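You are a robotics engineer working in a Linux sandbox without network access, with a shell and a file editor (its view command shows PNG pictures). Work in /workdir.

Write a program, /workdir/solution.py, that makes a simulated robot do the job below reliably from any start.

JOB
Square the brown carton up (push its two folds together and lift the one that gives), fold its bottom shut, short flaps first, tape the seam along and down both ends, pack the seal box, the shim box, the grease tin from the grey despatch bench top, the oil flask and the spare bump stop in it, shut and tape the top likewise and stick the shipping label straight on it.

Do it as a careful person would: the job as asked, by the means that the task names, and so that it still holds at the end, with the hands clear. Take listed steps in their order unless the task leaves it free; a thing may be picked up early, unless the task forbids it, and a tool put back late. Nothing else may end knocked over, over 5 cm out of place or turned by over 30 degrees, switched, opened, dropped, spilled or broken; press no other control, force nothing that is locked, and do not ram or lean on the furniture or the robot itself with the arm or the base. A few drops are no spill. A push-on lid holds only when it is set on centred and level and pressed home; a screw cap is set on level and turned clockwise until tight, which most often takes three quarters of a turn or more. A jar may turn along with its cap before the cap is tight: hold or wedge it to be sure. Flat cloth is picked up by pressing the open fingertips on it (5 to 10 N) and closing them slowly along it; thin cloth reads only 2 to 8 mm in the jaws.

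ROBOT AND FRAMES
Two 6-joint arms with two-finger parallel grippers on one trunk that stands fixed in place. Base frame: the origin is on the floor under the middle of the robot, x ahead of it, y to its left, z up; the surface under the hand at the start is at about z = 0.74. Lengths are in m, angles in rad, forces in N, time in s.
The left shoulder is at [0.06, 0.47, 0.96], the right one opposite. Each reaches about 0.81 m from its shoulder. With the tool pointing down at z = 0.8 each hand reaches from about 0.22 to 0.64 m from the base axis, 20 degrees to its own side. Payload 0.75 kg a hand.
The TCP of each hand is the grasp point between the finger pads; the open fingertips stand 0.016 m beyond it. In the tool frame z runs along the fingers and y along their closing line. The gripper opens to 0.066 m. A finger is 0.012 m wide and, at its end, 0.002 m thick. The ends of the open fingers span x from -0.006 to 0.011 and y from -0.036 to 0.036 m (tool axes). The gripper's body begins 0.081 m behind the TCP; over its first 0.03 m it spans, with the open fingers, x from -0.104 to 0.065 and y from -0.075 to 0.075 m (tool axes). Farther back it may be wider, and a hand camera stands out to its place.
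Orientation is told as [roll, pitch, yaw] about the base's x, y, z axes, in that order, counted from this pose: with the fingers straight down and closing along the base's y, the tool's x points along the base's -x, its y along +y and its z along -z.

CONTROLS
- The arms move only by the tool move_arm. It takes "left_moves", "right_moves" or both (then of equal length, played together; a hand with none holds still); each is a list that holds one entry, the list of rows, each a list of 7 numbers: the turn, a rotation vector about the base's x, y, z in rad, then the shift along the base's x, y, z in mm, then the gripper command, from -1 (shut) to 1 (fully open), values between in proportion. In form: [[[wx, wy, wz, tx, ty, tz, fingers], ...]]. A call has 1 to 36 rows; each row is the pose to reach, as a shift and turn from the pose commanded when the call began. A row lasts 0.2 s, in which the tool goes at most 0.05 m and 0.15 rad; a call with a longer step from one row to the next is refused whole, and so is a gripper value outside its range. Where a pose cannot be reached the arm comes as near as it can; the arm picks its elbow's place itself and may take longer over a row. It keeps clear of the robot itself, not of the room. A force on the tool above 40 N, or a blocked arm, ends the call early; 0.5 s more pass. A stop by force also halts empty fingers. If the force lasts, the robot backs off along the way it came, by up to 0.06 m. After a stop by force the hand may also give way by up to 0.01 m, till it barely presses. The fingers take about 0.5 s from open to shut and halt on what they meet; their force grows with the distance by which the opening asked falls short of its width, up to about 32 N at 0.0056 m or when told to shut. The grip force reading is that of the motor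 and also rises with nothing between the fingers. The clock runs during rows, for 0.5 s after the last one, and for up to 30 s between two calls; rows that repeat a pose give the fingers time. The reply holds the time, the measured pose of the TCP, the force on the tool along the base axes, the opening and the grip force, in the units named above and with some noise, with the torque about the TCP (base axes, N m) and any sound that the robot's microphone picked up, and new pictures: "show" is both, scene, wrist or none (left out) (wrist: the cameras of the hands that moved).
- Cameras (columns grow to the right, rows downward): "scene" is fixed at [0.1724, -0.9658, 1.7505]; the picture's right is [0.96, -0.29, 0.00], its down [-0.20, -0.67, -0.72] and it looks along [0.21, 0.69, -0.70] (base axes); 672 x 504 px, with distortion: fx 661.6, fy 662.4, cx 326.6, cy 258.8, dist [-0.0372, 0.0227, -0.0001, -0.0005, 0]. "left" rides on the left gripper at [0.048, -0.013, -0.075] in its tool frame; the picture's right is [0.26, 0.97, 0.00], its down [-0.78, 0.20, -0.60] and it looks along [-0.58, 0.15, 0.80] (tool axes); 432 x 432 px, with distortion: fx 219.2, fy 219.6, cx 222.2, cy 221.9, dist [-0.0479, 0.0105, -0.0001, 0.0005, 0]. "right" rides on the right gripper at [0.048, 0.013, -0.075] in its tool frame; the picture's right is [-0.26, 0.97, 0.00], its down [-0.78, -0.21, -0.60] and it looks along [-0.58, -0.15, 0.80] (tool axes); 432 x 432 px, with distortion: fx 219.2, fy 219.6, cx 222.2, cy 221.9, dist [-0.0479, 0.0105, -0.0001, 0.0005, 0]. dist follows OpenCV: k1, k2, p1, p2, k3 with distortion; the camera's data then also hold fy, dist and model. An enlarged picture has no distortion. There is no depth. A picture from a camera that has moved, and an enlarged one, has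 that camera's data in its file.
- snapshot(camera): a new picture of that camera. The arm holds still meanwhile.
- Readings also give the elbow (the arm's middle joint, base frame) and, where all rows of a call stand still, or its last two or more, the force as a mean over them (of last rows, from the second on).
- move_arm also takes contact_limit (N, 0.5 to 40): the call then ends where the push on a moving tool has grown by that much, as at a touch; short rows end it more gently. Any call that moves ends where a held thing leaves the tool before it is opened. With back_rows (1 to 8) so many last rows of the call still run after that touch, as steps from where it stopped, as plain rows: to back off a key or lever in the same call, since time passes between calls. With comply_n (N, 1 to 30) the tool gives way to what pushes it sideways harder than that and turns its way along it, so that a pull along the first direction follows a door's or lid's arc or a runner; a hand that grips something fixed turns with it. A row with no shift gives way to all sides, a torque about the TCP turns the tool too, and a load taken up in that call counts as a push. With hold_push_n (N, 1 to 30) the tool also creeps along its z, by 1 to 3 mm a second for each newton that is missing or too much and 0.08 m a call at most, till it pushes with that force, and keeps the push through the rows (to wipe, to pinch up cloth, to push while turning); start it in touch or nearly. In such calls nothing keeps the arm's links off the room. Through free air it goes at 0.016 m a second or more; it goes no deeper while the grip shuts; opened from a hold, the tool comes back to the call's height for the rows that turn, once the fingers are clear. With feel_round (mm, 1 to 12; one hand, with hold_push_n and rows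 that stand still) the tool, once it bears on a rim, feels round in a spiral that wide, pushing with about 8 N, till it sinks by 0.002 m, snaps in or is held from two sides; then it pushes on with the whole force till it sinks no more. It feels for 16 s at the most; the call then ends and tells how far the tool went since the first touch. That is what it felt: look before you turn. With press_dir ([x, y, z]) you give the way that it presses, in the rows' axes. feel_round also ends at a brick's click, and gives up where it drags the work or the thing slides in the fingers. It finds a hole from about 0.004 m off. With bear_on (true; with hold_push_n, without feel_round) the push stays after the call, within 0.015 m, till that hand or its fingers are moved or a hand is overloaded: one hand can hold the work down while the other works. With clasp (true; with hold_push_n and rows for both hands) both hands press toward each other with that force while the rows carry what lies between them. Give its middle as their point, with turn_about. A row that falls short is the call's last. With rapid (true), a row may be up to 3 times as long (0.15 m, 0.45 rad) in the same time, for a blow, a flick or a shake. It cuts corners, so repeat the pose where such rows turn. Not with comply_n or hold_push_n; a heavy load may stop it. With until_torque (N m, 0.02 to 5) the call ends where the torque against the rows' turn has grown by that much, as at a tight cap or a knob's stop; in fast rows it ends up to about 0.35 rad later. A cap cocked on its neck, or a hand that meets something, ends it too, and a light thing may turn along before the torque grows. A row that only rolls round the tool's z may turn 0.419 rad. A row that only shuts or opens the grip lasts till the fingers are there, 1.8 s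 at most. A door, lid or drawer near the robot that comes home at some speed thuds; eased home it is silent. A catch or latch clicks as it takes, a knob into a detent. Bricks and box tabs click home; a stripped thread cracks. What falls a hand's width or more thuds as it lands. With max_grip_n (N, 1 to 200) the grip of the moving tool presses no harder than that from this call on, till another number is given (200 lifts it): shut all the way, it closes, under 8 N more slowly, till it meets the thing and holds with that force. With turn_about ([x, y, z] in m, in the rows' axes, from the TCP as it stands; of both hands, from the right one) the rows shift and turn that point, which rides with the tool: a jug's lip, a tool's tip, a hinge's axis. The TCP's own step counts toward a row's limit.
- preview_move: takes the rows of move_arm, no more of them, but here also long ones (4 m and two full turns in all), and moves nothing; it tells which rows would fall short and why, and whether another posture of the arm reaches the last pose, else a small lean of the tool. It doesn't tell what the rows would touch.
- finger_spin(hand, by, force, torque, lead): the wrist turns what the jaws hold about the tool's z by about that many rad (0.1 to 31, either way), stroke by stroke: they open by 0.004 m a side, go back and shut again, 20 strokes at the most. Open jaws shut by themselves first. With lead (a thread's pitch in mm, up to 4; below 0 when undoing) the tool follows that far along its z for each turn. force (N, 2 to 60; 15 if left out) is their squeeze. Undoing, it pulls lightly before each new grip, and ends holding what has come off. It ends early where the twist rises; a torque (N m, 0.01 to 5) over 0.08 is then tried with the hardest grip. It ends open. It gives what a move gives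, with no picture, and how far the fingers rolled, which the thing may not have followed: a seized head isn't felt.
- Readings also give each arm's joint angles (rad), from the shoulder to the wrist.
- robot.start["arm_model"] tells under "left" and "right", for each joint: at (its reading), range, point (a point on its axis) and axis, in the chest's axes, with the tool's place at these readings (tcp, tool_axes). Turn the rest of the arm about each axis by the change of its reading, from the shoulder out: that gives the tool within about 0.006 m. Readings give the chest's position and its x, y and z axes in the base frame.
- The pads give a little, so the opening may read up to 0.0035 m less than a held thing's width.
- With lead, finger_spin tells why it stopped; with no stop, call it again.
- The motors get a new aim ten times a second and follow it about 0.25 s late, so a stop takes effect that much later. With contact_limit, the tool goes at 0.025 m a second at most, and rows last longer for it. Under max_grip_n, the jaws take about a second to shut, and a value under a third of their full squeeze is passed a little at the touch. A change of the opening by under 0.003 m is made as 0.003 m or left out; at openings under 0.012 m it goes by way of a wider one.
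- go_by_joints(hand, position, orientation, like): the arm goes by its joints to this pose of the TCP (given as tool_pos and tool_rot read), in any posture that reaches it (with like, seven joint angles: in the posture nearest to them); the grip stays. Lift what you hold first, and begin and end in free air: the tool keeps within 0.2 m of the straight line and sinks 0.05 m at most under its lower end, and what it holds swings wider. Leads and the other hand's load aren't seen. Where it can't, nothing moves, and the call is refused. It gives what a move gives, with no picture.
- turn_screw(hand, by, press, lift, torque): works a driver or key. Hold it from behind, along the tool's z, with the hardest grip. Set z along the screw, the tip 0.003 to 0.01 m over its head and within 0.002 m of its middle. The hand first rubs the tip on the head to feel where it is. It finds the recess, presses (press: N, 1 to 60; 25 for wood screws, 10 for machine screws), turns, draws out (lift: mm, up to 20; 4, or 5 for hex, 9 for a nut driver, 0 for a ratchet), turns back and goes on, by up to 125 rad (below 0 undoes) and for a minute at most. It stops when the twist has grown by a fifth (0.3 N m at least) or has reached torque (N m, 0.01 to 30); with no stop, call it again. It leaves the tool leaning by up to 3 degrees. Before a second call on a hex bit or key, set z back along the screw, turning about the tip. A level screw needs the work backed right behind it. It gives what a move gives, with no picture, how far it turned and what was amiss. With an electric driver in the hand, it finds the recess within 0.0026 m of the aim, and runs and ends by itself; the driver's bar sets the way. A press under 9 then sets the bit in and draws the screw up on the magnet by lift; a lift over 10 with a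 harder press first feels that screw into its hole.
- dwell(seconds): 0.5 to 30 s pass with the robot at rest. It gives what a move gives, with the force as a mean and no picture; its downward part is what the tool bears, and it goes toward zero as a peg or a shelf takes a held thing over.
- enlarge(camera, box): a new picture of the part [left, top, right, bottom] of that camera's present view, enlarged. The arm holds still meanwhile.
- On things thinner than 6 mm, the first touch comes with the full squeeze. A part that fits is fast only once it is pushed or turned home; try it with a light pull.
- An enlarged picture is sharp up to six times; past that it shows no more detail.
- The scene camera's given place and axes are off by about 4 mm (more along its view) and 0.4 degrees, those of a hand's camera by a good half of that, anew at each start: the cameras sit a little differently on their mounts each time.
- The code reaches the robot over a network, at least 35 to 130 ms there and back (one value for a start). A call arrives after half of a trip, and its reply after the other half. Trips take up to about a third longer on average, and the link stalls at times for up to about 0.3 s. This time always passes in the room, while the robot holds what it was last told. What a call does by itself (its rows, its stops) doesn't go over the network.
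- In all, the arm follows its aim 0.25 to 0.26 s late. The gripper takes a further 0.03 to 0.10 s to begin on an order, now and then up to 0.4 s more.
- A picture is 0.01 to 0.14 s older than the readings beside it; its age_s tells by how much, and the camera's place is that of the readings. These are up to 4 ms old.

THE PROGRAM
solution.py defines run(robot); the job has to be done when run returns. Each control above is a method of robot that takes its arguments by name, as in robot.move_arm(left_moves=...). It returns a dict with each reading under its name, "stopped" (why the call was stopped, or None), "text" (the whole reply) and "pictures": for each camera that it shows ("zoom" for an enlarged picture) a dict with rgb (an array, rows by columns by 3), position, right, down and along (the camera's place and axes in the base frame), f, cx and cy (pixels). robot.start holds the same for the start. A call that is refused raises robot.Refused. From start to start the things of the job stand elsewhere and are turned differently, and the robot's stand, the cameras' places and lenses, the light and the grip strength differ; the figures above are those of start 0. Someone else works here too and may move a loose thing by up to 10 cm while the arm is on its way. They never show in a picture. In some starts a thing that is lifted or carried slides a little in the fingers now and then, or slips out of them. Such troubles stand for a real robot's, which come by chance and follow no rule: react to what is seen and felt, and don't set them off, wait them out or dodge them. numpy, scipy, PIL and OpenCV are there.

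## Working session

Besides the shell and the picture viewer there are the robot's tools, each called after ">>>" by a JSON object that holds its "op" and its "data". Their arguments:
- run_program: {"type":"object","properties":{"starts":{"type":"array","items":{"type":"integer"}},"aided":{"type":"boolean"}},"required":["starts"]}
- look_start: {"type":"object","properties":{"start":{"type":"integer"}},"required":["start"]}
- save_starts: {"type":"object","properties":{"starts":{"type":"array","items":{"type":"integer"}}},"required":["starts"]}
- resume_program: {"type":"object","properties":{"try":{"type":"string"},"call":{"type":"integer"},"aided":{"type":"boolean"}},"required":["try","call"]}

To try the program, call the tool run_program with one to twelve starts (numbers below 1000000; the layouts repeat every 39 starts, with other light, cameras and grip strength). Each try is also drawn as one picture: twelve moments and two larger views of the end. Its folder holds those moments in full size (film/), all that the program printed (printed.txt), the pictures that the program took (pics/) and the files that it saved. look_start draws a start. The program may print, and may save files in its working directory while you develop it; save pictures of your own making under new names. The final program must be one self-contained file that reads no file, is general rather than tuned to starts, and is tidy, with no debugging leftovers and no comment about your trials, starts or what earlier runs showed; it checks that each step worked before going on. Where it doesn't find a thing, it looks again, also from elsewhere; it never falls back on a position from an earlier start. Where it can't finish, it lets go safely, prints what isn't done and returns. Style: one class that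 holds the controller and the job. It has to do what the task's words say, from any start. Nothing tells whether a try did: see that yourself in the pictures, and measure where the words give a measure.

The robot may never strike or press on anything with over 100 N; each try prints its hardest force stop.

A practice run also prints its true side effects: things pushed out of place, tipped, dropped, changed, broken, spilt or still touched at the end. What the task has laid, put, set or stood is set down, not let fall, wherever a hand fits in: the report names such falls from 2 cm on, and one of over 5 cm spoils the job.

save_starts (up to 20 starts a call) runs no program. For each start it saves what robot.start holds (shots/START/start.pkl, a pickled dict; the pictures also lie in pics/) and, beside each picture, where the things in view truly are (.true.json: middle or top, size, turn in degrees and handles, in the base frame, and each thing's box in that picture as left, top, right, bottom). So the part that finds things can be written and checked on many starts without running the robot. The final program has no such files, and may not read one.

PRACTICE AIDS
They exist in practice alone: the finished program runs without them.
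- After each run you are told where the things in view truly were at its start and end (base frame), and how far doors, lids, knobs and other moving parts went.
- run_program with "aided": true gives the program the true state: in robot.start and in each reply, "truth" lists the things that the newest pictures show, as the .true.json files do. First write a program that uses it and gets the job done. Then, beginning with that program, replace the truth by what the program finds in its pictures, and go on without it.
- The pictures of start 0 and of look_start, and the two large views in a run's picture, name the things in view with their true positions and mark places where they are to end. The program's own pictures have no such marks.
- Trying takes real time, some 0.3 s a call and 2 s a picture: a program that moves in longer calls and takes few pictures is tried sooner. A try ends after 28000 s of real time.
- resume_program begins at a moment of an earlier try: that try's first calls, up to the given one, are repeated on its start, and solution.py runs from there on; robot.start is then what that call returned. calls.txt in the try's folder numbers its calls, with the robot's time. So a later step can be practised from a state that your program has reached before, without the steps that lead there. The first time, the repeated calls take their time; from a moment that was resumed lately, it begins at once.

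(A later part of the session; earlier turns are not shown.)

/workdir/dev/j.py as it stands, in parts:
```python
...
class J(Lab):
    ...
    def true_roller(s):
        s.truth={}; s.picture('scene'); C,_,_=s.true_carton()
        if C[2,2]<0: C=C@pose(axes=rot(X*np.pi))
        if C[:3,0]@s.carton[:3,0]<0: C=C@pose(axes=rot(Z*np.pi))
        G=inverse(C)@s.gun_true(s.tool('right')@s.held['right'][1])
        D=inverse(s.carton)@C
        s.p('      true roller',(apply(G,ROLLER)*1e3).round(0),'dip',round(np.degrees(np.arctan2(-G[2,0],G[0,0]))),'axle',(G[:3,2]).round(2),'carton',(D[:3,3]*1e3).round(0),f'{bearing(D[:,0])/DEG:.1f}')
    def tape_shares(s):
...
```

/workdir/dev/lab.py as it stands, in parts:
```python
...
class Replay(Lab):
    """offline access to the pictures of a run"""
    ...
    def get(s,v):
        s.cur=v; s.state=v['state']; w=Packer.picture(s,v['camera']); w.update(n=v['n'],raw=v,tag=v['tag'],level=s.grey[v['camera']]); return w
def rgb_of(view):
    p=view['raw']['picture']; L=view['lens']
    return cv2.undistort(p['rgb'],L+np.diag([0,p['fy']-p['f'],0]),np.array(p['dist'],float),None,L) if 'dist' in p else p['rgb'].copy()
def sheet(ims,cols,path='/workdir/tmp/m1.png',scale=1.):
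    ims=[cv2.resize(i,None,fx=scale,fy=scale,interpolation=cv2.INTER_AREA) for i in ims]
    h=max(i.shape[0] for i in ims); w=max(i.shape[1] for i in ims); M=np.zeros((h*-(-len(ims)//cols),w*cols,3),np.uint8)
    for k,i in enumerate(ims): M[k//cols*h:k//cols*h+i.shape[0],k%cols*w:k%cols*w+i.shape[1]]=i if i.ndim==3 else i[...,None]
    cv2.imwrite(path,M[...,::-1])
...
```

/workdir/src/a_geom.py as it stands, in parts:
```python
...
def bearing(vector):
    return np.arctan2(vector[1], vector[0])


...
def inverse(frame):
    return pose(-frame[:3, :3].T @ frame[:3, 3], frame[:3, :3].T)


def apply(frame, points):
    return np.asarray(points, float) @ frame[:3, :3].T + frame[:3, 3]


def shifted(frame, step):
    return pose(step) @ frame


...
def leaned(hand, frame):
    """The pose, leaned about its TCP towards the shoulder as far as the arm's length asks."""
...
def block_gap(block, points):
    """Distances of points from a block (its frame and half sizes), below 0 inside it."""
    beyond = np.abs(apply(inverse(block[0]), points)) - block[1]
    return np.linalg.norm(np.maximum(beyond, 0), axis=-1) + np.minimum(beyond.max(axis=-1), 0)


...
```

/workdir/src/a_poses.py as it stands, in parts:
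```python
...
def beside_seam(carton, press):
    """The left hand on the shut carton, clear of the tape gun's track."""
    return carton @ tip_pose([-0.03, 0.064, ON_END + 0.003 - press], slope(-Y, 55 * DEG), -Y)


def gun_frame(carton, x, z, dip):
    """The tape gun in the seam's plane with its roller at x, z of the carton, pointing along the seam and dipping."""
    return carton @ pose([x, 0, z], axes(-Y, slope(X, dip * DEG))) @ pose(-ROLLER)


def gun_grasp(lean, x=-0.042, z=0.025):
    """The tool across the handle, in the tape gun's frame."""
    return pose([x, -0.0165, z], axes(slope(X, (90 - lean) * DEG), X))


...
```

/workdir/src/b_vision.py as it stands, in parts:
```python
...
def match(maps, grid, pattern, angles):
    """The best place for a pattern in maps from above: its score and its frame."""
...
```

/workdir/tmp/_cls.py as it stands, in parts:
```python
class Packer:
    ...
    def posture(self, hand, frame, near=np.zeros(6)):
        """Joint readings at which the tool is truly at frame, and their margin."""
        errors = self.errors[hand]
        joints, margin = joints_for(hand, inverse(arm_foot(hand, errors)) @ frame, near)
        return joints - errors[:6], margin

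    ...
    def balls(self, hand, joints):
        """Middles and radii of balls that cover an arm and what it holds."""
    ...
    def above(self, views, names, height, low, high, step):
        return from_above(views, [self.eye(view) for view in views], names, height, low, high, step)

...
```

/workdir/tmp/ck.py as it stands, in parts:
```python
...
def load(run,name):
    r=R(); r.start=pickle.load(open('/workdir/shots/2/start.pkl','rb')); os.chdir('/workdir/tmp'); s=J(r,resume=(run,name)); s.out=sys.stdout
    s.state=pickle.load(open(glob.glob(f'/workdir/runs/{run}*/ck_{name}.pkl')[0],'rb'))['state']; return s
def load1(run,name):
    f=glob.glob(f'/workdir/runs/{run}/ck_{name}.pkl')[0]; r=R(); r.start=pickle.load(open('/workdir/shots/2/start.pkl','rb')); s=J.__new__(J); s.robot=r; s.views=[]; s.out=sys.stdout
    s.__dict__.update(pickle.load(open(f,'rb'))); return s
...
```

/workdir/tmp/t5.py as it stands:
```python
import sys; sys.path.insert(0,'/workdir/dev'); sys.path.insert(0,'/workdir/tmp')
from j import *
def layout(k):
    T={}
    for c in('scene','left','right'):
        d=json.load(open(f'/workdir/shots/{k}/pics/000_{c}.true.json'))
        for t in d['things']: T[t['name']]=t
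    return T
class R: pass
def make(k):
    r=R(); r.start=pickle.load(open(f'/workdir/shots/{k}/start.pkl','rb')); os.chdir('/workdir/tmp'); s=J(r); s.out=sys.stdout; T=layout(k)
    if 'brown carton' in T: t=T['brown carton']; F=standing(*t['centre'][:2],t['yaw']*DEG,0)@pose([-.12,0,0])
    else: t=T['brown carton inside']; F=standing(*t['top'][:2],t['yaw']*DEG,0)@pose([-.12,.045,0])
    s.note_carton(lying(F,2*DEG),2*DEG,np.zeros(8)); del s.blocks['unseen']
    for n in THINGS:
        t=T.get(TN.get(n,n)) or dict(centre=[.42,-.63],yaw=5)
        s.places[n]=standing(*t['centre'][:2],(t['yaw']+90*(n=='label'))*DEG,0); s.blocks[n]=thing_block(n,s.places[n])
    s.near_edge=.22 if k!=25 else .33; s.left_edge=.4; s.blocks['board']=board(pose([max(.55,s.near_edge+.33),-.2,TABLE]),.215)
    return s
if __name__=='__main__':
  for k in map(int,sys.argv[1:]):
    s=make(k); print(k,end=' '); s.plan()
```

```bash
cd /workdir; for s in 1 3 6 8 9 11 14; do echo "=== $s"; grep -E "locate|sight|true roller|tape \[|roll \[" runs/105_start$s/log.txt | sed 's/^\[[0-9 ]*\] *//' | awk '/^locate/{l=$0} /^sight/{print "  " l; print "  " $0; n=0} /^roll/{r=$0} /true roller/{n++; if(n==1||r~/0.016 +35/) print "     ", $0} /^tape/{print "  ", $0}' | sed 's/  */ /g; s/true roller/T/; s/\. /,/g; s/array//g; s/ th .*//; s/axle \[[^]]*\]//' | awk '/^ locate/{printf "\n"}{printf "%s |", $0}' | sed 's/locate \[[^]]*\] [-0-9]* //; s/moved \[[^]]*\]//; s/sight [0-9.]* \[[^]]*\]/gun/' | cut -c1-260; echo; done | grep -v '^$'
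```

```text
=== 1
 err [-2,-1,0,-1.]  | gun err (([ 0., -8., -2.]), ([ 0., -0., 2.])) | T [147,3,13.] dip 90  carton [ 6,-5,-1.] 1.7 | T [-135,18,12.] dip 40  carton [ 8,-6,-1.] 1.8 | tape [1,1,0.] | tape [1,1,0.] |
 err [-2,-1,1,-1.]  | gun err (([ 1., -6., -2.]), ([ 0., -0., -0.])) | T [148,2,15.] dip 90  carton [ 5,-1,-0.] 0.2 | T [-134,12,13.] dip 39  carton [ 8,-4,-1.] 0.7 | tape [1,1,1.] |
 err [-4,-2,3,-1.]  | gun err (([-0., -4., -0.]), ([ 0., -0., -2.])) | T [145,0,19.] dip 91  carton [10,1,-4.] 1.2 | T [-135,10,10.] dip 40  carton [12,0,-3.] 1.4 | tape [1,1,1.] |
=== 3
 err [-2,-1,1,-0.]  | gun err (([-1., -2., -1.]), ([-0., -0., -1.])) | T [149,9,16.] dip 90  carton [ 5,-6,-1.] 0.4 | T [-134,9,9.] dip 41  carton [ 6,-4,-1.] 0.7 | tape [1,1,1.] |
 err [-3,-2,3,0.]  | gun err (([-0., -2., -1.]), ([ 0., -0., 1.])) | T [149,1,19.] dip 91  carton [ 5,1,-4.] 0.1 | T [-135,3,11.] dip 41  carton [ 6,1,-4.] 0.1 | tape [1,1,1.] |
=== 6
 err [-4,-4,1,-2.]  | gun err (([-1., -8., -1.]), ([-0., 0., -3.])) | T [154,3,14.] dip 90  carton [ 1,0,-1.] 1.5 | T [-135,14,10.] dip 39  carton [ 3,0,-1.] 1.7 | tape [1,1,1.] |
 err [-6,-4,3,-1.]  | gun err (([-3., -9., -0.]), ([-0., 1., -1.])) | T [151,3,22.] dip 90  carton [ 7,3,-3.] 1.3 | T [-136,10,9.] dip 40  carton [10,3,-4.] 1.5 | tape [1,1,1.] |
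=== 8
 err [ 2,5,1,-0.]  | gun err (([ 0., 2., -1.]), ([ 0., -0., 1.])) | T [150,7,14.] dip 90  carton [ 5,-12,-1.] 0.6 | T [-134,16,11.] dip 39  carton [ 7,-14,-1.] 0.9 | tape [1,1,0.] | tape [1,1,0.] |
 err [ 2,5,1,-0.]  | gun err (([ 1., 4., -1.]), ([ 0., -0., -1.])) | T [151,2,14.] dip 90  carton [ 3,-10,-1.] -0.2 | T [-135,12,11.] dip 39  carton [ 5,-12,-1.] 0.1 | tape [1,1,1.] |
 err [0,5,3,0.]  | gun err (([ 0., 1., -1.]), ([ 0., -0., 2.])) | T [147,2,21.] dip 90  carton [ 9,-7,-4.] 0.1 | T [-136,8,10.] dip 39  carton [12,-9,-3.] 0.3 | tape [1,1,1.] |
=== 9
 err [-5,0,1,-0.]  | gun err (([-7., -1., -0.]), ([-0., 0., -3.])) | T [154,4,15.] dip 90  carton [ 7,-5,-1.] 0.4 | tape [1,1,0.] |
 err [-5,0,1,-1.]  | gun err (([-6., -0., -1.]), ([ 0., 0., -4.])) | T [154,3,14.] dip 90  carton [ 5,-4,-1.] 0.6 | T [-134,15,10.] dip 39  carton [ 8,-5,-1.] 1.6 | tape [1,1,1.] |
=== 11
 err [ 1,-1,1,-1.]  | gun err (([ 2., -5., -1.]), ([ 0., -0., 2.])) | T [154,2,17.] dip 90  carton [-1,-5,-1.] 0.6 | T [-135,16,9.] dip 39  carton [-0,-8,-1.] 0.9 |
=== 14
 err [-1,3,1,-0.]  | gun err (([-3., -2., -0.]), ([ 0., -0., 0.])) | T [157,8,13.] dip 90  carton [ 2,-8,-1.] 0.2 | T [-134,14,13.] dip 38  carton [ 3,-8,-1.] 0.3 | tape [1,1,1.] |
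 err [-2,3,2,0.]  | gun err (([-4., -2., -1.]), ([0., 0., 2.])) | T [150,1,21.] dip 90  carton [ 7,-3,-3.] 0.0 | T [-135,5,9.] dip 40  carton [ 9,-3,-3.] 0.2 | tape [1,1,1.] |
```

```bash
cd /workdir; cat tmp/t23.py; python3 tmp/t23.py 105_start1 label; echo; for s in 3 14; do grep -B3 -A9 "RECOVER a move was stopped (stopped in row . (right" runs/105_start$s/log.txt | cut -c1-220 | tail -11; done
```

```text
import sys; sys.path.insert(0,'/workdir/dev')
from j import *
s=Replay(sys.argv[1]+'*')
V=[v for v in s.saved if v['tag'] in sys.argv[2].split(',')][int(sys.argv[3]) if len(sys.argv)>3 else 0:]
sheet([cv2.resize(rgb_of(s.get(v)),(400,400)) for v in V],4)

[394 663] text stopped in row 4 (right hand): the held thing left the tool; the commanded pose is now the measured one
[394 663] RECOVER a move was stopped (stopped in row 4 (right hand): the held thing left the tool; the commanded pose is now the measured one) ['seal', 'return_gun', 'travel', 'move', 'play']
[394 663] L [0.423 0.044 1.036] e[0. 0. 0.] F[-8  6 -4] o0.0658 R [ 0.48  -0.594  0.926] e[0. 0. 0.] F[-2  1 -2] o0.0000
[403 678] locate [ 0.376 -0.082] -35 err [-1. -1.  1. -0.] moved [ 2. -5.  1.] th 88/88 [90 89 90 86] [90 96 90 90  1  0  0  0]
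[403 678]   share 0.89
[410 686] tape [1. 1. 1.]
[411 687] CK bottom 411 real 203
[423 707] locate [ 0.385 -0.029] -70 err [-3. -1.  1.  0.] moved [-5.  1.  5.] th 88/88 [90 89 89 86] [90 96 90 90  1  0  0  0]
[423 707]   share 0.90
[440 743] locate [ 0.383 -0.027] -78 err [-1. -1.  2.  0.] moved [-2.  3. -3.] th 92/92 [0 6 0 0] [ 1  0 -1  0 90 92 90 90]
[440 743]   share 0.86
[674 1180] text heard: thud stopped in row 5 (right hand): the held thing left the tool; the commanded pose is now the measured one
[674 1180] RECOVER a move was stopped (stopped in row 5 (right hand): the held thing left the tool; the commanded pose is now the measured one) ['seal', 'return_gun', 'travel', 'move', 'play']
[674 1180] L [0.407 0.02  0.951] e[0. 0. 0.] F[-4  3 -2] o0.0660 R [ 0.458 -0.59   0.891] e[0. 0. 0.] F[ 0 -1 -2] o0.0000
[683 1195] locate [ 0.358 -0.102] -36 err [-2.  3.  3. -0.] moved [ 3. -5.  0.] th 93/92 [91 90 90 90] [90 90 90 90 90 90 90 90]
[683 1195]   share 0.90
[690 1204] tape [1. 1. 1.]
[691 1206] CK top 691 real 249
[695 1214] find label [0.567 0.087] 0 err [-1.  3.] 0 
[703 1228] text stopped in row 6 (left hand): the arm was blocked (hand on something outside); the commanded pose is now the measured one
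[703 1228] RECOVER a move was stopped (stopped in row 6 (left hand): the arm was blocked (hand on something outside); the commanded pose is now the measured one) ['attempt', 'label', 'take_label', 'move', 'play']
[703 1228] L [0.529 0.118 0.816] e[0. 0. 0.] F[ 1 -1 -3] o0.0064 R [ 0.258 -0.479  1.059] e[0. 0. 0.] F[0 0 0] o0.0660Traceback (most recent call last):
  File "/workdir/tmp/t23.py", line 5, in <module>
    sheet([cv2.resize(rgb_of(s.get(v)),(400,400)) for v in V],4)
    ~~~~~^^^^^^^^^^^^^^^^^^^^^^^^^^^^^^^^^^^^^^^^^^^^^^^^^^^^^^^
  File "/workdir/dev/lab.py", line 63, in sheet
    h=max(i.shape[0] for i in ims); w=max(i.shape[1] for i in ims); M=np.zeros((h*-(-len(ims)//cols),w*cols,3),np.uint8)
ValueError: max() iterable argument is empty
```

View /workdir/tmp/m1.png

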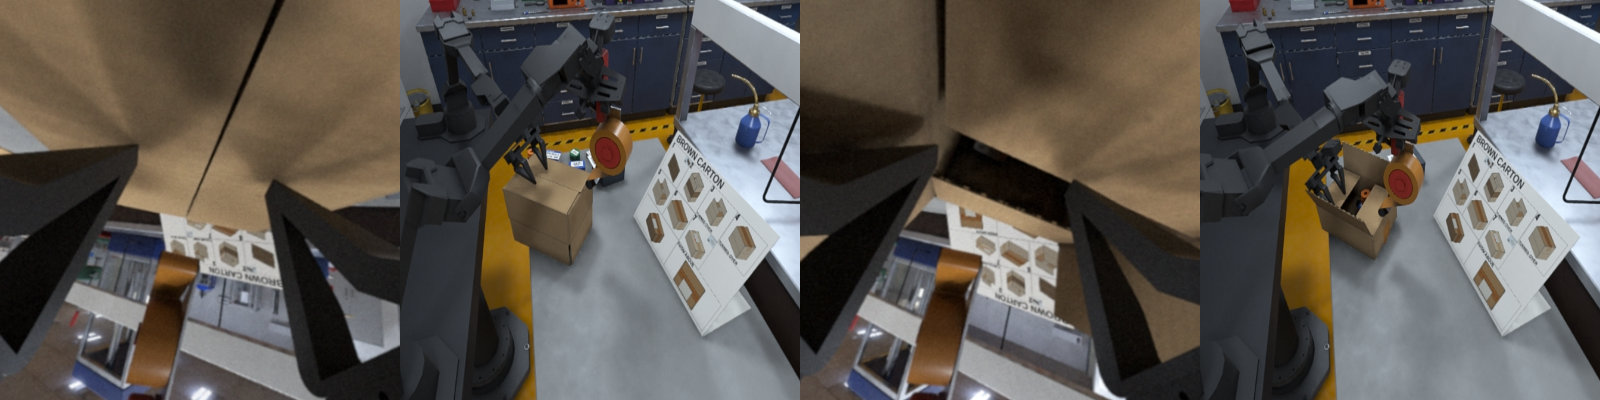

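```bash
cd /workdir; cat dev/lab.py | cut -c1-260; for s in 3 14; do grep "find tape gun" runs/105_start$s/log.txt | cut -c1-100 | sed -n '1p;3p;$p'; done
```

```text
"""dev wrapper round src/*: logging, truth, checkpoints"""
from scipy.optimize import least_squares
import glob,pickle,os,sys,json,time
for _f in sorted(glob.glob('/workdir/src/*.py')):
    if os.path.basename(_f)[0] in 'ab': exec(compile(open(_f).read(),_f,'exec'))
_fs=[f for f in sorted(glob.glob('/workdir/src/*.py')) if os.path.basename(f)[0] not in 'abz']
_t=''.join(open(f).read() for f in _fs); open('/workdir/tmp/_cls.py','w').write(_t); exec(compile(_t,'/workdir/tmp/_cls.py','exec'))
np.set_printoptions(precision=3,suppress=True,linewidth=200)
WALLS=('front','right','back','left')
NOSAVE=('robot','out','views','raw')
class Lab(Packer):
    def __init__(s,robot,resume=None):
        s.robot=robot; s.out=open('log.txt','w'); s.views=[]
        if resume:
            s.__dict__.update(pickle.load(open(glob.glob(f'/workdir/runs/{resume[0]}*/ck_{resume[1]}.pkl')[0],'rb'))); s.state.update(robot.start); s.postures=[getattr(s,"carton",None)]; return
        super().__init__(robot); s.n=0; s.truth={}; s.true_flaps=np.zeros(8); s.take(robot.start)
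    def dry(s): return 'Fake' in str(s.robot)
    def p(s,*a): print(f'[{s.n} {s.state.get("time_s"):.0f}]',*a,file=s.out,flush=True)
    def take(s,r):
        s.fresh={t['name'].replace('brown carton ','').replace('brown ',''):t for t in r.get('truth',[]) or []}; s.truth.update(s.fresh)
    def call(s,name,**k):
        r=super().call(name,**k); s.n+=1; s.take(r); s.raw=r
        ex=[l[:160] for l in r['text'].split('\n') if not l.startswith(('time_s','left_','right_','chest','left joints','right joints','taken','stops so')) and name!='enlarge']
        if ex: s.p('text',ex)
        return r
    def picture(s,camera,box=None):
        v=super().picture(camera,box); v['n']=s.n
        s.views.append(dict(n=s.n,camera=camera,box=box,picture=next(iter(s.raw['pictures'].values())),state={k:a for k,a in s.state.items() if k not in('pictures','text','truth')},truth=s.fresh,tag=getattr(s,'tag',''))); return v
    def st(s,*a,hands=SIDE):
        s.p(*a,*[f"{h[0].upper()} {s.tool(h)[:3,3]} e{((s.tool(h)-s.goal[h])[:3,3]*1e3).round(0)} F{np.round(s.state[h+'_force']).astype(int)} o{s.state[h+'_opening']:.4f}" for h in hands])
    def true_carton(s):
        """frame with z to the bottom flaps, corner angle, flaps (bottom, top)"""
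        T=s.truth; th=[T[w]['now'] if w!='back wall' else 180-T[w]['now'] for w in('left wall','right wall','back wall') if w in T]; th=np.mean(th)*DEG if th else np.pi/2
        names=['carton','right wall','back wall','left wall']+[f'{w} {e} flap' for e in('bottom','top') for w in WALLS]
        for k,n in enumerate(names[4:]):
            if n in T: s.true_flaps[k]=T[n]['now']*DEG
        M=carton_panels(np.eye(4),th,s.true_flaps)[0]; K=[k for k,n in enumerate(names) if n in T]
        if len(K)<3: return None,th,s.true_flaps
        A=M[K]; B=np.array([T[names[k]]['centre'] for k in K]); R=Rotation.align_vectors(B-B.mean(0),A-A.mean(0))[0].as_matrix()
        return pose(B.mean(0)-R@A.mean(0),R),th,s.true_flaps.copy()
    def tell(s,tag='',cams=('scene',)):
        if cams: s.truth={}
        for c in cams: s.picture(c)
        C,th,f=s.true_carton(); T=s.truth; fl=' '.join(e[0]+'['+' '.join(f"{T[f'{w} {e} flap']['now']:.0f}" if f'{w} {e} flap' in T else '?' for w in WALLS)+']' for e in('bottom','top'))
        s.p(tag,*(() if C is None else ('TRUE',C[:3,3],f'{bearing(C[:3,0])/DEG:.1f}','z',C[:3,2].round(2))),f'th{th/DEG:.0f}',fl); return C,th,f
    def ck(s,name,*a):
        s.call('dwell',seconds=0.5); d={k:v for k,v in s.__dict__.items() if k not in NOSAVE}; d['state']={k:v for k,v in s.state.items() if k!='pictures'}
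        pickle.dump(d,open(f'ck_{name}.pkl','wb')); s.p('CK',name,s.n,*a)
    def save(s): pickle.dump(dict(views=s.views,**{k:v for k,v in s.__dict__.items() if k in('errors','grey','mount','fold','carton','blocks','places')}),open('views.pkl','wb'))
class Replay(Lab):
    """offline access to the pictures of a run"""
    def __init__(s,run):
        s.dir=glob.glob(f'/workdir/runs/{run}')[0]; d=pickle.load(open(s.dir+'/views.pkl','rb')); s.saved=d.pop('views'); s.__dict__.update(d); s.n=0; s.out=sys.stdout; s.truth={}; s.true_flaps=np.zeros(8)
        for v in s.saved: s.truth.update(v['truth'])
    def call(s,name,**k): return dict(pictures={'x':s.cur['picture']})
    def get(s,v):
        s.cur=v; s.state=v['state']; w=Packer.picture(s,v['camera']); w.update(n=v['n'],raw=v,tag=v['tag'],level=s.grey[v['camera']]); return w
def rgb_of(view):
    p=view['raw']['picture']; L=view['lens']
    return cv2.undistort(p['rgb'],L+np.diag([0,p['fy']-p['f'],0]),np.array(p['dist'],float),None,L) if 'dist' in p else p['rgb'].copy()
def sheet(ims,cols,path='/workdir/tmp/m1.png',scale=1.):
    ims=[cv2.resize(i,None,fx=scale,fy=scale,interpolation=cv2.INTER_AREA) for i in ims]
    h=max(i.shape[0] for i in ims); w=max(i.shape[1] for i in ims); M=np.zeros((h*-(-len(ims)//cols),w*cols,3),np.uint8)
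    for k,i in enumerate(ims): M[k//cols*h:k//cols*h+i.shape[0],k%cols*w:k%cols*w+i.shape[1]]=i if i.ndim==3 else i[...,None]
    cv2.imwrite(path,M[...,::-1])
def overlay(s,view,boxes):
    im=rgb_of(view); im[view['known']<.5]=im[view['known']<.5]//2+np.uint8([0,0,70])
    if boxes is not None:
        w,sp,px,n=outline(view,s.eye(view),boxes); o=warm_edges(view,px,n,2.)
        for u,k in zip(px,o): cv2.circle(im,np.round(u).astype(int).tolist(),1,(0,255,0) if np.isfinite(k) else (255,0,255),-1)
    return im
[62 92] find tape gun [ 0.521 -0.584] -6 err [-0. -1.] 2 
[347 576] find tape gun [ 0.521 -0.585] -8 err [-0. -2.] 0 
[663 1092] find tape gun [ 0.422 -0.607] -9 err [-2. -2.] 1 
[65 106] find tape gun [ 0.485 -0.569] 2 err [-0.  1.] 1 
[308 553] find tape gun [ 0.487 -0.568] 2 err [2. 2.] 1 
[627 1093] find tape gun [ 0.494 -0.57 ] 3 err [1. 2.] 1 
```

```bash
cd /workdir; sed -i "s/Replay(sys.argv\[1\]+'\*')/Replay(sys.argv[1])/" tmp/t23.py; sed -i "s#runs/{resume\[0\]}\*/ck_#runs/{resume[0]}/ck_#" dev/lab.py; cat > tmp/t34.py <<'E'
import sys; sys.path.insert(0,'/workdir/dev')
from j import *
ims=[]
for run in sys.argv[1:]:
    s=Replay(run); V=[s.get(v) for v in s.saved if v['tag']=='label'][:3]
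    ck=pickle.load(open(s.dir+'/ck_top.pkl','rb')); C=ck['carton']
    middle=apply(C,[0,LABEL_Y,ON_END]); maps,grid,_=s.above(V,['light'],middle[2],middle[:2]-.13,middle[:2]+.13,.0015)
    print(run,match(maps,grid,THINGS['label'][3][:2],bearing(C[:,0])+np.arange(-44,45,2)*DEG)[0])
    ims+=[cv2.resize(rgb_of(v),(260,260)) for v in V]+[cv2.resize(np.uint8(np.clip(np.nan_to_num(maps['light']),0,1)*255),(260,260))]
sheet(ims,4)
E
python3 tmp/t34.py 105_start1 105_start3 105_start8; sed -n '/^def colour_maps/,/^def fill_hull/p' src/b_vision.py
```

```text
105_start1 0.37786043
105_start3 0.4271547
105_start8 0.60113174
def colour_maps(rgb):
    """A map of each colour that matters, from a picture in which the bench is 1, 1, 1."""
    hue, saturation, value = np.moveaxis(cv2.cvtColor(rgb, cv2.COLOR_RGB2HSV), 2, 0)
    hue = (hue + 60) % 360 - 60
    maps = {name: band(hue, *hues, 5) * band(saturation, *saturations, 0.1) * band(value, dark, 9, 0.15)
            for name, (hues, saturations, dark) in COLOURS.items()}
    return dict(maps, value=value, saturation=saturation, warmth=rgb[..., 0] - rgb[..., 2], dark=band(value, -1, 0.6, 0.3),
                light=np.log(np.clip(cv2.morphologyEx(rgb.min(axis=2), cv2.MORPH_CLOSE, np.ones((5, 5))), 0.7, 1.5)))


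def level_grid(low, high, step, height):
    """Points on a level plane; rows run along x and columns along y."""
    return np.stack(np.meshgrid(*[np.arange(a, b, step) for a, b in zip(low, high)], [height], indexing="ij"), -1)[:, :, 0]


def project(view, eye, points):
    local = (np.asarray(points, float) - eye[:3, 3]) @ eye[:3, :3]
    return local[..., :2] / np.maximum(local[..., 2:], 1e-3) * view["lens"][0, 0] + view["lens"][:2, 2]


def sample(image, pixels):
    return map_coordinates(image, [pixels[..., 1], pixels[..., 0]], order=1)


def fill_hull(mask, pixels):
```

View /workdir/tmp/m1.png

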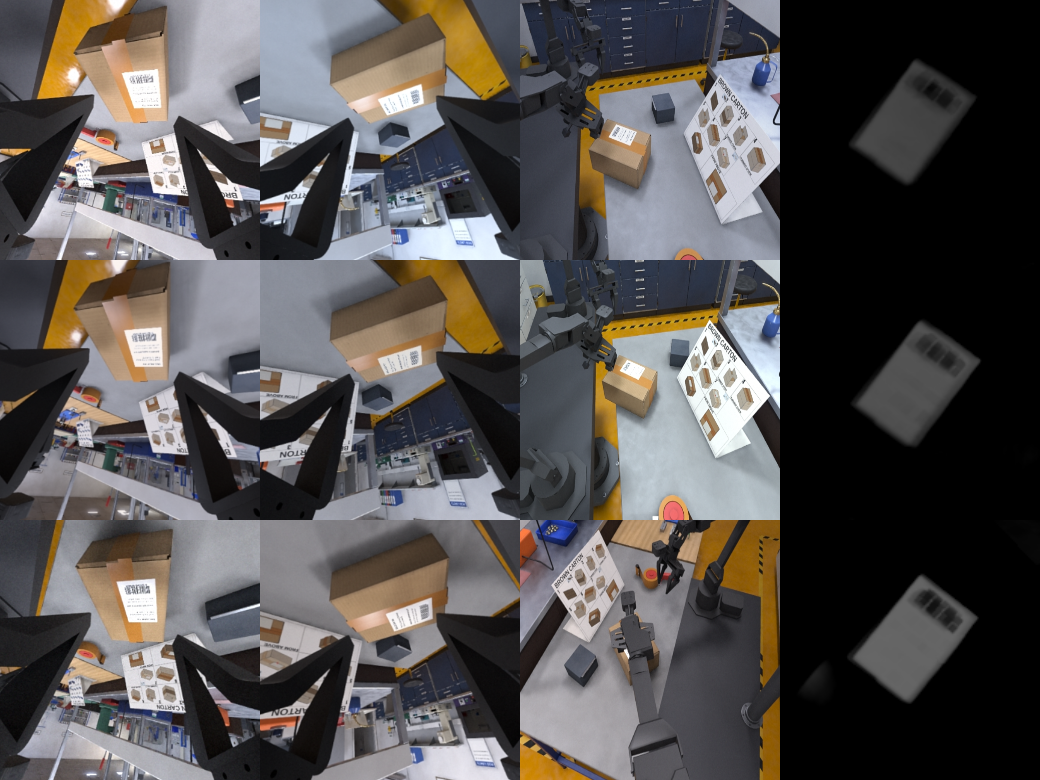

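```bash
cd /workdir; sed -n '/^def from_above/,/^def outline/p' src/b_vision.py; grep -n "^def " src/b_vision.py
```

```text
def from_above(views, eyes, names, height, low, high, step):
    """The views' mean of each named map on a level plane, the plane's points and how well each is seen."""
    grid = level_grid(low, high, step, height)
    sums, total = np.zeros((len(names), *grid.shape[:2]), np.float32), np.zeros(grid.shape[:2], np.float32)
    for view, eye in zip(views, eyes):
        pixels = project(view, eye, grid).astype(np.float32)
        distance = np.linalg.norm(grid - eye[:3, 3], axis=2)
        weight = cv2.remap(view["known"], pixels, None, cv2.INTER_LINEAR) * ((eye[2, 3] - height) / distance) ** 4
        weight *= np.minimum(view["lens"][0, 0] / distance / 1000, 1.5) ** 2
        sums += [weight * cv2.remap(view[name], pixels, None, cv2.INTER_LINEAR) for name in names]
        total += weight
    return dict(zip(names, sums / (total + 1e-4))), grid, total


def patch(shape, points):
    """Which points lie in a disc or a rectangle."""
    local = points - shape[:2]
    return np.linalg.norm(local, axis=-1) < shape[2] if len(shape) == 3 else (np.abs(local) < shape[2:]).all(axis=-1)


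def match(maps, grid, pattern, angles):
    """The best place for a pattern in maps from above: its score and its frame."""
    step = grid[1, 0, 0] - grid[0, 0, 0]
    size = max(np.linalg.norm(shape[:2]) + np.linalg.norm(shape[2:]) for _, _, shape, *_ in pattern)
    line = step * np.arange(-int(size / step), int(size / step) + 1)
    best = -np.inf, None
    for angle in angles:
        points = np.stack(np.meshgrid(line, line, indexing="ij"), -1) @ rot(Z * angle)[:2, :2]
        kernels = {}
        for name, weight, shape, *holes in pattern:
            part = patch(np.array(shape), points) & ~np.any([patch(np.array(hole), points) for hole in holes], axis=0)
            kernels[name] = kernels.get(name, 0) + weight * part / part.sum()
        score = sum(cv2.filter2D(maps[name], -1, kernel, borderType=cv2.BORDER_REPLICATE) for name, kernel in kernels.items())
        if score.max() > best[0]:
            best = score.max(), pose(grid[np.unravel_index(score.argmax(), score.shape)], rot(Z * angle))
    return best
6:def arm_foot(hand, errors):
10:def true_pose(hand, errors, joints):
15:def camera_pose(picture):
20:def straighten(picture):
30:def bench_colour(view, eye, rgb):
41:def band(value, low, high, soft):
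45:def colour_maps(rgb):
55:def level_grid(low, high, step, height):
60:def project(view, eye, points):
65:def sample(image, pixels):
69:def fill_hull(mask, pixels):
73:def silhouette(view, eye, boxes):
80:def box_points(boxes, which, spots):
85:def outline(view, eye, boxes):
110:def warm_edges(view, pixels, normals, reach):
124:def fit_outline(views, scene, spread, reaches, start=None):
154:def search(score, spread, rounds=7, count=60):
164:def fit_shape(views, eyes, boxes, colours, spread):
193:def camera_shift(views):
210:def from_above(views, eyes, names, height, low, high, step):
224:def patch(shape, points):
230:def match(maps, grid, pattern, angles):
```

```bash
cd /workdir; cat > tmp/t34.py <<'E'
import sys; sys.path.insert(0,'/workdir/dev')
from j import *
for run in sys.argv[1:]:
    s=Replay(run); ck=pickle.load(open(s.dir+'/ck_top.pkl','rb')); C=ck['carton']; middle=apply(C,[0,LABEL_Y,ON_END])
    L=[v for v in s.saved if v['tag']=='label'][:3]; N=[v for v in s.saved if v['tag']=='locate' and v['n']<ck['n']][-3:]
    for V in (L,N):
        V=[s.get(v) for v in V]
        maps,grid,_=s.above(V,['light','saturation'],middle[2],middle[:2]-.13,middle[:2]+.13,.0015)
        out=[]
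        for pat in (THINGS['label'][3][:2],[('saturation',-1,(0,0,.057,.038)),('saturation',1,(0,0,.064,.045),(0,0,.057,.038))]):
            sc,F=match(maps,grid,pat,bearing(C[:,0])+np.arange(-44,45,1)*DEG); out+=[round(float(sc),2),round((bearing(F[:,0])-bearing(C[:,0]))/DEG),(apply(inverse(C),F[:3,3])[:2]*1e3).round(0)]
        print(run,out,np.percentile(maps['light'],[5,30,95]).round(2))
E
python3 tmp/t34.py 105_start1 105_start3 105_start6 105_start8 105_start14
```

```text
105_start1 [0.38, -3, array([-9., 34.]), 0.25, -2, array([-11.,  33.])] [-0.36 -0.32  0.26]
105_start1 [0.04, -10, array([ 60., 128.]), 0.1, -8, array([-97., 128.])] [-0.36 -0.33 -0.02]
105_start3 [0.43, -2, array([-9., 39.]), 0.23, -2, array([-9., 34.])] [-0.36 -0.31  0.31]
105_start3 [0.05, 37, array([-25., 173.]), 0.11, 2, array([-94., 130.])] [-0.36 -0.33 -0.01]
105_start6 [0.41, 0, array([-10.,  40.]), 0.26, 0, array([-11.,  38.])] [-0.36 -0.32  0.22]
105_start6 [0.07, -9, array([ 41., 134.]), 0.1, 2, array([-96., 129.])] [-0.36 -0.33 -0.07]
105_start8 [0.6, -2, array([-12.,  35.]), 0.33, -3, array([-13.,  34.])] [-0.36 -0.31  0.39]
105_start8 [0.08, 2, array([38.,  7.]), 0.1, -44, array([-181.,   65.])] [-0.36 -0.33 -0.05]
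105_start14 [0.6, -4, array([30., 36.]), 0.29, -4, array([29., 34.])] [-0.36 -0.33  0.4 ]
105_start14 [0.13, 37, array([ 62., 173.]), 0.1, 6, array([-98., 127.])] [-0.36 -0.34 -0.01]
```

```bash
cd /workdir; sed -n '/CK top/,$p' runs/105_start14/log.txt | cut -c1-200 | head -20; sed -n '697,705p' runs/105_start14/calls.txt | cut -c1-200; ls runs/105_start14/film; for s in 11 14; do grep -A3 -B2 "passed its limit" runs/105_start$s/log.txt | cut -c1-200 | grep -v RECOVER | head -6; done
```

```text
[691 1206] CK top 691 real 249
[695 1214] find label [0.567 0.087] 0 err [-1.  3.] 0 
[703 1228] text stopped in row 6 (left hand): the arm was blocked (hand on something outside); the commanded pose is now the measured one
[703 1228] RECOVER a move was stopped (stopped in row 6 (left hand): the arm was blocked (hand on something outside); the commanded pose is now the measured one) ['attempt', 'label', 'take_label', 'mo
[703 1228] L [0.529 0.118 0.816] e[0. 0. 0.] F[ 1 -1 -3] o0.0064 R [ 0.258 -0.479  1.059] e[0. 0. 0.] F[0 0 0] o0.0660
[712 1240] locate [ 0.383 -0.129] -39 err [-1.  3.  3.  0.] moved [ 26. -26.  -3.] th 93/92 [92 92 88 91] [90 90 90 90 90 90 90 90]
[712 1240]   share 0.90
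[716 1248] find label [0.568 0.088] 0 err [-1.  3.] 1 
[724 1263]   take_label 0.6654 L [0.509 0.084 0.826] e[ 1. -1.  6.] F[-5 12 32] o0.0000 R [ 0.261 -0.48   1.064] e[1. 0. 4.] F[ 2  0 -1] o0.0660
[727 1267] find label NONE [0.519, 0.092, 0.963]
[768 1341] locate [ 0.395 -0.123] -39 err [-2.  3.  3.  0.] moved [12.  6. -0.] th 93/92 [92 92 88 91] [90 90 90 90 90 90 90 90]
[768 1341]   share 0.90
[774 1346] label 0.0 ([0.406, -0.096, 0.845], -130.0, 0)
[775 1348] CK label 775 real 146
[776 1350] END
697 1220.9 s move_arm
698 1222.0 s move_arm
699 1223.0 s move_arm
700 1224.7 s move_arm
701 1225.7 s move_arm
702 1226.7 s move_arm
703 1228.5 s move_arm
704 1229.9 s move_arm
705 1232.2 s move_arm
00_0s.png
01_176s.png
02_586s.png
03_621s.png
04_751s.png
05_996s.png
06_1122s.png
07_1152s.png
08_1158s.png
09_1195s.png
10_1335s.png
11_1350s.png
[121 189] set_down left grease tin [0.435 0.32 ]
[129 201] CK clear 129 real 87
[135 216] text stopped in row 6 (left hand): the force on the tool passed its limit at 40 N (the readings are from after the stop); the commanded pose is now the measured one
[135 216] L [0.363 0.03  0.764] e[0. 0. 0.] F[-1  3  4] o0.0660 R [ 0.362 -0.247  0.77 ] e[0. 0. 0.] F[ 0 -3  6] o0.0660
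[143 224] locate [ 0.364 -0.139] -88 err [ 1. -2. -0.  0.] moved [  9.  54. -14.] th 1/2 [ 2 -1  1  2] [0 0 0 0 0 0 0 0]
[143 224]   share 0.99
[163 272] locate [ 0.358 -0.227] -86 err [-0.  2. -1. -0.] moved [ 18. -62.   4.] th 2/2 [0 0 0 0] [0 0 0 0 0 0 0 0]
[163 272]   share 1.00
[168 285] text stopped in row 6 (left hand): the force on the tool passed its limit at 40 N (the readings are from after the stop); the commanded pose is now the measured one
[168 285] L [0.339 0.    0.764] e[0. 0. 0.] F[ 5 -5  4] o0.0658 R [ 0.323 -0.271  0.77 ] e[0. 0. 0.] F[-2 -2  1] o0.0660
[176 295] locate [ 0.334 -0.166] -92 err [-1.  1. -1.  0.] moved [-24.  61.  -6.] th 2/2 [2 4 0 2] [0 0 0 0 0 0 0 0]
[176 295]   share 0.98
```

```bash
cd /workdir; cat tmp/ck.py | cut -c1-250; grep -A1 "RECOVER the right hand has no" runs/105_start11/log.txt runs/105_start9/log.txt | grep " L " | cut -c1-170; grep -B7 "RECOVER the roller did not" runs/105_start9/log.txt | cut -c1-140; sed -n '/CK clear/,$p' runs/105_start5/log.txt | grep -v share | cut -c1-170 | head -32
```

```text
from t5 import *
def load(run,name):
    r=R(); r.start=pickle.load(open('/workdir/shots/2/start.pkl','rb')); os.chdir('/workdir/tmp'); s=J(r,resume=(run,name)); s.out=sys.stdout
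    s.state=pickle.load(open(glob.glob(f'/workdir/runs/{run}*/ck_{name}.pkl')[0],'rb'))['state']; return s
def load1(run,name):
    f=glob.glob(f'/workdir/runs/{run}/ck_{name}.pkl')[0]; r=R(); r.start=pickle.load(open('/workdir/shots/2/start.pkl','rb')); s=J.__new__(J); s.robot=r; s.views=[]; s.out=sys.stdout
    s.__dict__.update(pickle.load(open(f,'rb'))); return s
import re
def surveys():
    seen={}
    for f in sorted(glob.glob('/workdir/runs/*/ck_survey.pkl')):
        if int(f.split('/')[-2][:3])>=85: seen[int(re.search(r'start(\d+)',f).group(1))%39]=f.split('/')[-2]
    return {k:load1(seen[k],'survey') for k in sorted(seen)}
def limits(s,work,place,top=3):
    got=[]; 
    g=work.__globals__; old=g['sweep']
    def sw(poses,points):
        for i,(h,f) in enumerate(poses):
            q,m=joints_for(h,f); mid,r=arm_balls(h,q); got.append((m/7,f'{i}{h[0]}:joint{np.argmin(np.r_[q-JOINT_LOW,JOINT_HIGH-q])%6+1}'))
            for n in ("label","tape gun","board","stand"): got.append(((block_gap(s.blocks[n],mid)-r).min(),f'{i}{h[0]}:{n}'))
        pts=np.reshape(points,(-1,3))
        for n in ("label","tape gun","board","stand"): got.append((block_gap(s.blocks[n],pts).min(),f'carton:{n}'))
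        return old(poses,points)
    g['sweep']=sw; work(place); g['sweep']=old
    return ' '.join(f'{n} {v*1e3:.0f}' for v,n in sorted(got)[:top] if v<.02)
runs/105_start11/log.txt-[320 544] L [0.402 0.029 1.029] e[-0. -1.  4.] F[-14  11  -5] o0.0658 R [ 0.261 -0.018  1.183] e[-1.  2.  0.] F[ 3 12  2] o0.0220
runs/105_start11/log.txt-[322 548] L [0.408 0.035 1.097] e[ 0. -1. -1.] F[ 3 -3 -3] o0.0658 R [ 0.263 -0.022  1.245] e[ 0. -2.  2.] F[ -2 -13 -16] o0.0220
runs/105_start11/log.txt-[324 552] L [0.41  0.047 1.169] e[-1.  2. -0.] F[ 3 -2 -2] o0.0658 R [ 0.261 -0.017  1.298] e[-1.  4. -5.] F[ 0  1 -8] o0.0220
runs/105_start11/log.txt-[326 557] L [0.413 0.057 1.244] e[1. 1. 5.] F[ 0  1 -4] o0.0658 R [ 0.265 -0.019  1.364] e[3. 1. 1.] F[ 0  6 -4] o0.0220
runs/105_start9/log.txt-[348 602] L [ 0.381 -0.009  0.991] e[-1.  1. -2.] F[-12  12  -4] o0.0657 R [0.113 0.079 1.123] e[-2.  2.  2.] F[ 1  1 -9] o0.0218
runs/105_start9/log.txt-[350 607] L [ 0.385 -0.003  1.064] e[-2. -1. -2.] F[ 1 -1 -4] o0.0657 R [0.115 0.078 1.181] e[-1.  1. -1.] F[-2 10 -4] o0.0218
[340 594]       true roller [-163.   10.   52.] dip 37 axle [-0.01 -1.   -0.01] carton [ 7. -7. -1.] 0.3
[341 595]   roll [-0.15   0.066 35.    -1.    -6.   ] -> [-165.   -2.   51.] o0.0218
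[342 595]       true roller [-166.    9.   52.] dip 37 axle [-0.02 -1.   -0.01] carton [ 7. -7. -1.] 0.3
[343 596]   roll [-0.155  0.066 35.    -1.    -6.   ] -> [-170.   -2.   51.] o0.0218
[344 596]       true roller [-171.   10.   53.] dip 37 axle [-0.01 -1.   -0.01] carton [ 7. -7. -1.] 0.3
[345 598]   roll [-0.16   0.066 35.    -1.    -6.   ] -> [-175.   -2.   51.] o0.0218
[346 598]       true roller [-176.   10.   53.] dip 37 axle [-0.01 -1.   -0.02] carton [ 7. -7. -1.] 0.3
[346 598] RECOVER the roller did not get over the near edge ['attempt', 'seal', 'run_tape', 'tape_near_end']
[172 269] CK clear 172 real 139
[185 291] locate [ 0.36  -0.294] -112 err [-2. -3. -1. -0.] moved [ 20.  -9. -22.] th 2/2 [0 0 0 0] [0 0 0 0 0 0 0 0]
[198 315] locate [ 0.356 -0.277] -110 err [-3. -3. -1.  0.] moved [ 11. -13. -27.] th 2/2 [0 0 0 0] [0 0 0 0 0 0 0 0]
[210 337] locate [ 0.341 -0.27 ] -82 err [-3. -3. -1.  0.] moved [ -8. -14.  -6.] th 2/2 [0 0 0 0] [0 0 0 0 0 0 0 0]
[222 355] locate [ 0.343 -0.271] -81 err [-3. -4. -1.  0.] moved [-4. -1.  2.] th 2/2 [0 0 0 0] [0 0 0 0 0 0 0 0]
[234 374] locate [ 0.349 -0.279] -91 err [-3. -3. -0.  0.] moved [ 7.  2. -2.] th 2/2 [0 0 0 0] [0 0 0 0 0 0 0 0]
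[234 374] RECOVER the flat carton could not be slid to its place ['attempt', 'square', 'drag']
[234 374] L [ 0.283 -0.117  0.984] e[-5. -1. -6.] F[ 2 -5 -5] o0.0659 R [ 0.263 -0.455  0.977] e[ 1. -0.  1.] F[ 6 -4  0] o0.0659
[242 383] locate [ 0.349 -0.279] -91 err [-3. -3. -0.  0.] moved [-0. -0.  0.] th 2/2 [10 -1 -1 -8] [0 0 0 0 0 0 0 0]
[254 401] locate [ 0.347 -0.281] -91 err [-3. -3. -0.  0.] moved [ 7.  4. -1.] th 2/2 [10 -1 -1 -8] [0 0 0 0 0 0 0 0]
[270 431] locate [ 0.346 -0.278] -91 err [-3. -4. -0.  0.] moved [-1.  3.  1.] th 2/2 [10 -1  0 -8] [0 0 0 0 0 0 0 0]
[290 467] locate [ 0.348 -0.274] -91 err [-3. -3. -0.  0.] moved [2. 0. 0.] th 20/20 [10 -1  0 -7] [0 0 0 0 0 0 0 0]
[306 509] locate [ 0.356 -0.183] -93 err [-4. -4. -0. -0.] moved [ 7. 11. -3.] th 93/93 [ 9  0  0 -7] [ 0  0  0  0  0  0 -1  1]
[307 511] CK square 307 real 212
[324 542] locate [ 0.342 -0.049] -83 err [-2. -4. -0.  1.] moved [-8.  1.  0.] th 90/89 [ 9  2  0 -2] [ 1  0  0  0  0  0 -1  1]
[325 545] CK stand 325 real 30
[338 565] locate [ 0.347 -0.046] -71 err [-2. -3. -0.  0.] moved [ 5.  3. 12.] th 80/80 [-6  0 -7 -2] [-6  0 -7  0  0  0 -1  1]
[343 579] text stopped in row 13 (right hand): the force on the tool passed its limit at 40 N (the readings are from after the stop); the commanded pose is now the measur
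[343 579] RECOVER a move was stopped (stopped in row 13 (right hand): the force on the tool passed its limit at 40 N (the readings are from after the stop); the commanded
[343 579] L [0.354 0.035 0.928] e[0. 0. 0.] F[-2  2  6] o0.0000 R [ 0.414 -0.107  0.933] e[0. 0. 0.] F[-3 -2  9] o0.0000
[358 596] locate [ 0.378 -0.032] -31 err [-7. -8. -0. -1.] moved [31. 14. 40.] th 51/48 [ -2   6 -10  -1] [-6  1 -7  1 -6  0 -1  1]
[363 615] text stopped in row 11 (left hand): the force on the tool passed its limit at 41 N (the readings are from after the stop); the commanded pose is now the measure
[363 615] RECOVER a move was stopped (stopped in row 11 (left hand): the force on the tool passed its limit at 41 N (the readings are from after the stop); the commanded 
[363 615] L [0.318 0.008 0.961] e[0. 0. 0.] F[  3 -11   9] o0.0000 R [ 0.469 -0.059  0.921] e[0. 0. 0.] F[-10 -11  -1] o0.0000
[384 645] locate [ 0.378 -0.032] -31 err [ -5. -94.  56.   5.] moved [0. 0. 0.] th 51/33 [ -2   6 -10  -1] [-5 -1 -5  1 -7 -1  1  2]
[384 645] RECOVER the carton was not found in a shape that it can have ['attempt', 'recover', 'locate']
[384 645] L [0.392 0.155 1.111] e[1. 2. 1.] F[12 -4  3] o0.0657 R [ 0.381 -0.218  1.11 ] e[ 1. -0.  0.] F[-7 -3 -5] o0.0657
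[404 676] locate [ 0.378 -0.032] -31 err [ -5. -94.  56.   5.] moved [0. 0. 0.] th 51/33 [ -2   6 -10  -1] [-5 -1 -5  1 -7 -1  1  2]
[404 676] RECOVER the carton was not found in a shape that it can have ['attempt', 'recover', 'locate']
[404 676] L [0.392 0.153 1.114] e[2. 1. 4.] F[ 9 -6  5] o0.0657 R [ 0.382 -0.218  1.108] e[ 1. -0. -2.] F[-8 -2 -5] o0.0657
```

```bash
cd /workdir/tmp; cat > t35.py <<'E'
from ck import *
s=load1('105_start11','short1'); d=pickle.load(open('/workdir/runs/105_start11/views.pkl','rb')); s.carton=d['carton']; s.blocks=d['blocks']; s.places=d['places']
C=s.carton; print(C[:3,3],bearing(C[:,0])/DEG,s.places['tape gun'][:3,3],bearing(s.places['tape gun'][:,0])/DEG)
s.held={'right':('tape gun',inverse(gun_grasp(53)))}; s.grip={'left':1,'right':-1}
R0=gun_frame(C,-.07,.125,66)@gun_grasp(53); L0=leaned("left", shifted(beside_seam(C, 0), 0.08 * Z + 0.05 * C[:3, 1]))
print(R0[:3,3],L0[:3,3])
for lean in (40,30,20):
  T=leaned('right',shifted(s.places['tape gun']@gun_grasp(lean),.12*Z)); print(lean,T[:3,3],s.posture('right',T))
print(s.posture('right',R0))
q=s.posture('left',L0)[0]
for j in np.linspace(s.posture('right',R0)[0],s.posture('right',T)[0],15):
    m,r=s.balls('right',j); o,z=s.balls('left',q)
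    g={n:(block_gap(b,m)-r).min() for n,b in s.blocks.items()}; g['arm']=(np.linalg.norm(m[:,None]-o,axis=2).T-z[:,None]-.02-r).min(); n=min(g,key=g.get); print(n,round(g[n]*1e3),end='; ')
E
python3 t35.py
```

```text
[ 0.354 -0.09   0.876] -35.51684993307645 [ 0.421 -0.454  0.74 ] 6.0
[ 0.264 -0.021  1.182] [0.403 0.029 1.025]
40 [ 0.381 -0.474  0.885] (array([-0.093, -0.203,  2.619,  1.288,  0.14 ,  1.77 ]), np.float64(-0.0765775900969119))
30 [ 0.381 -0.474  0.885] (array([-0.069, -0.178,  2.498,  0.288,  0.331,  2.783]), np.float64(0.11489036530895913))
20 [ 0.381 -0.474  0.885] (array([-0.049, -0.12 ,  2.372,  0.12 ,  0.564,  2.96 ]), np.float64(0.11839002498198692))
(array([ 1.354,  0.191,  1.095, -0.553,  1.395,  0.266]), np.float64(0.5732207210344287))
arm 34; carton 15; carton -10; carton -30; carton -47; carton -61; carton -72; carton -68; carton -47; carton -23; carton 5; carton 38; bench 56; bench 40; bench 20; 
```

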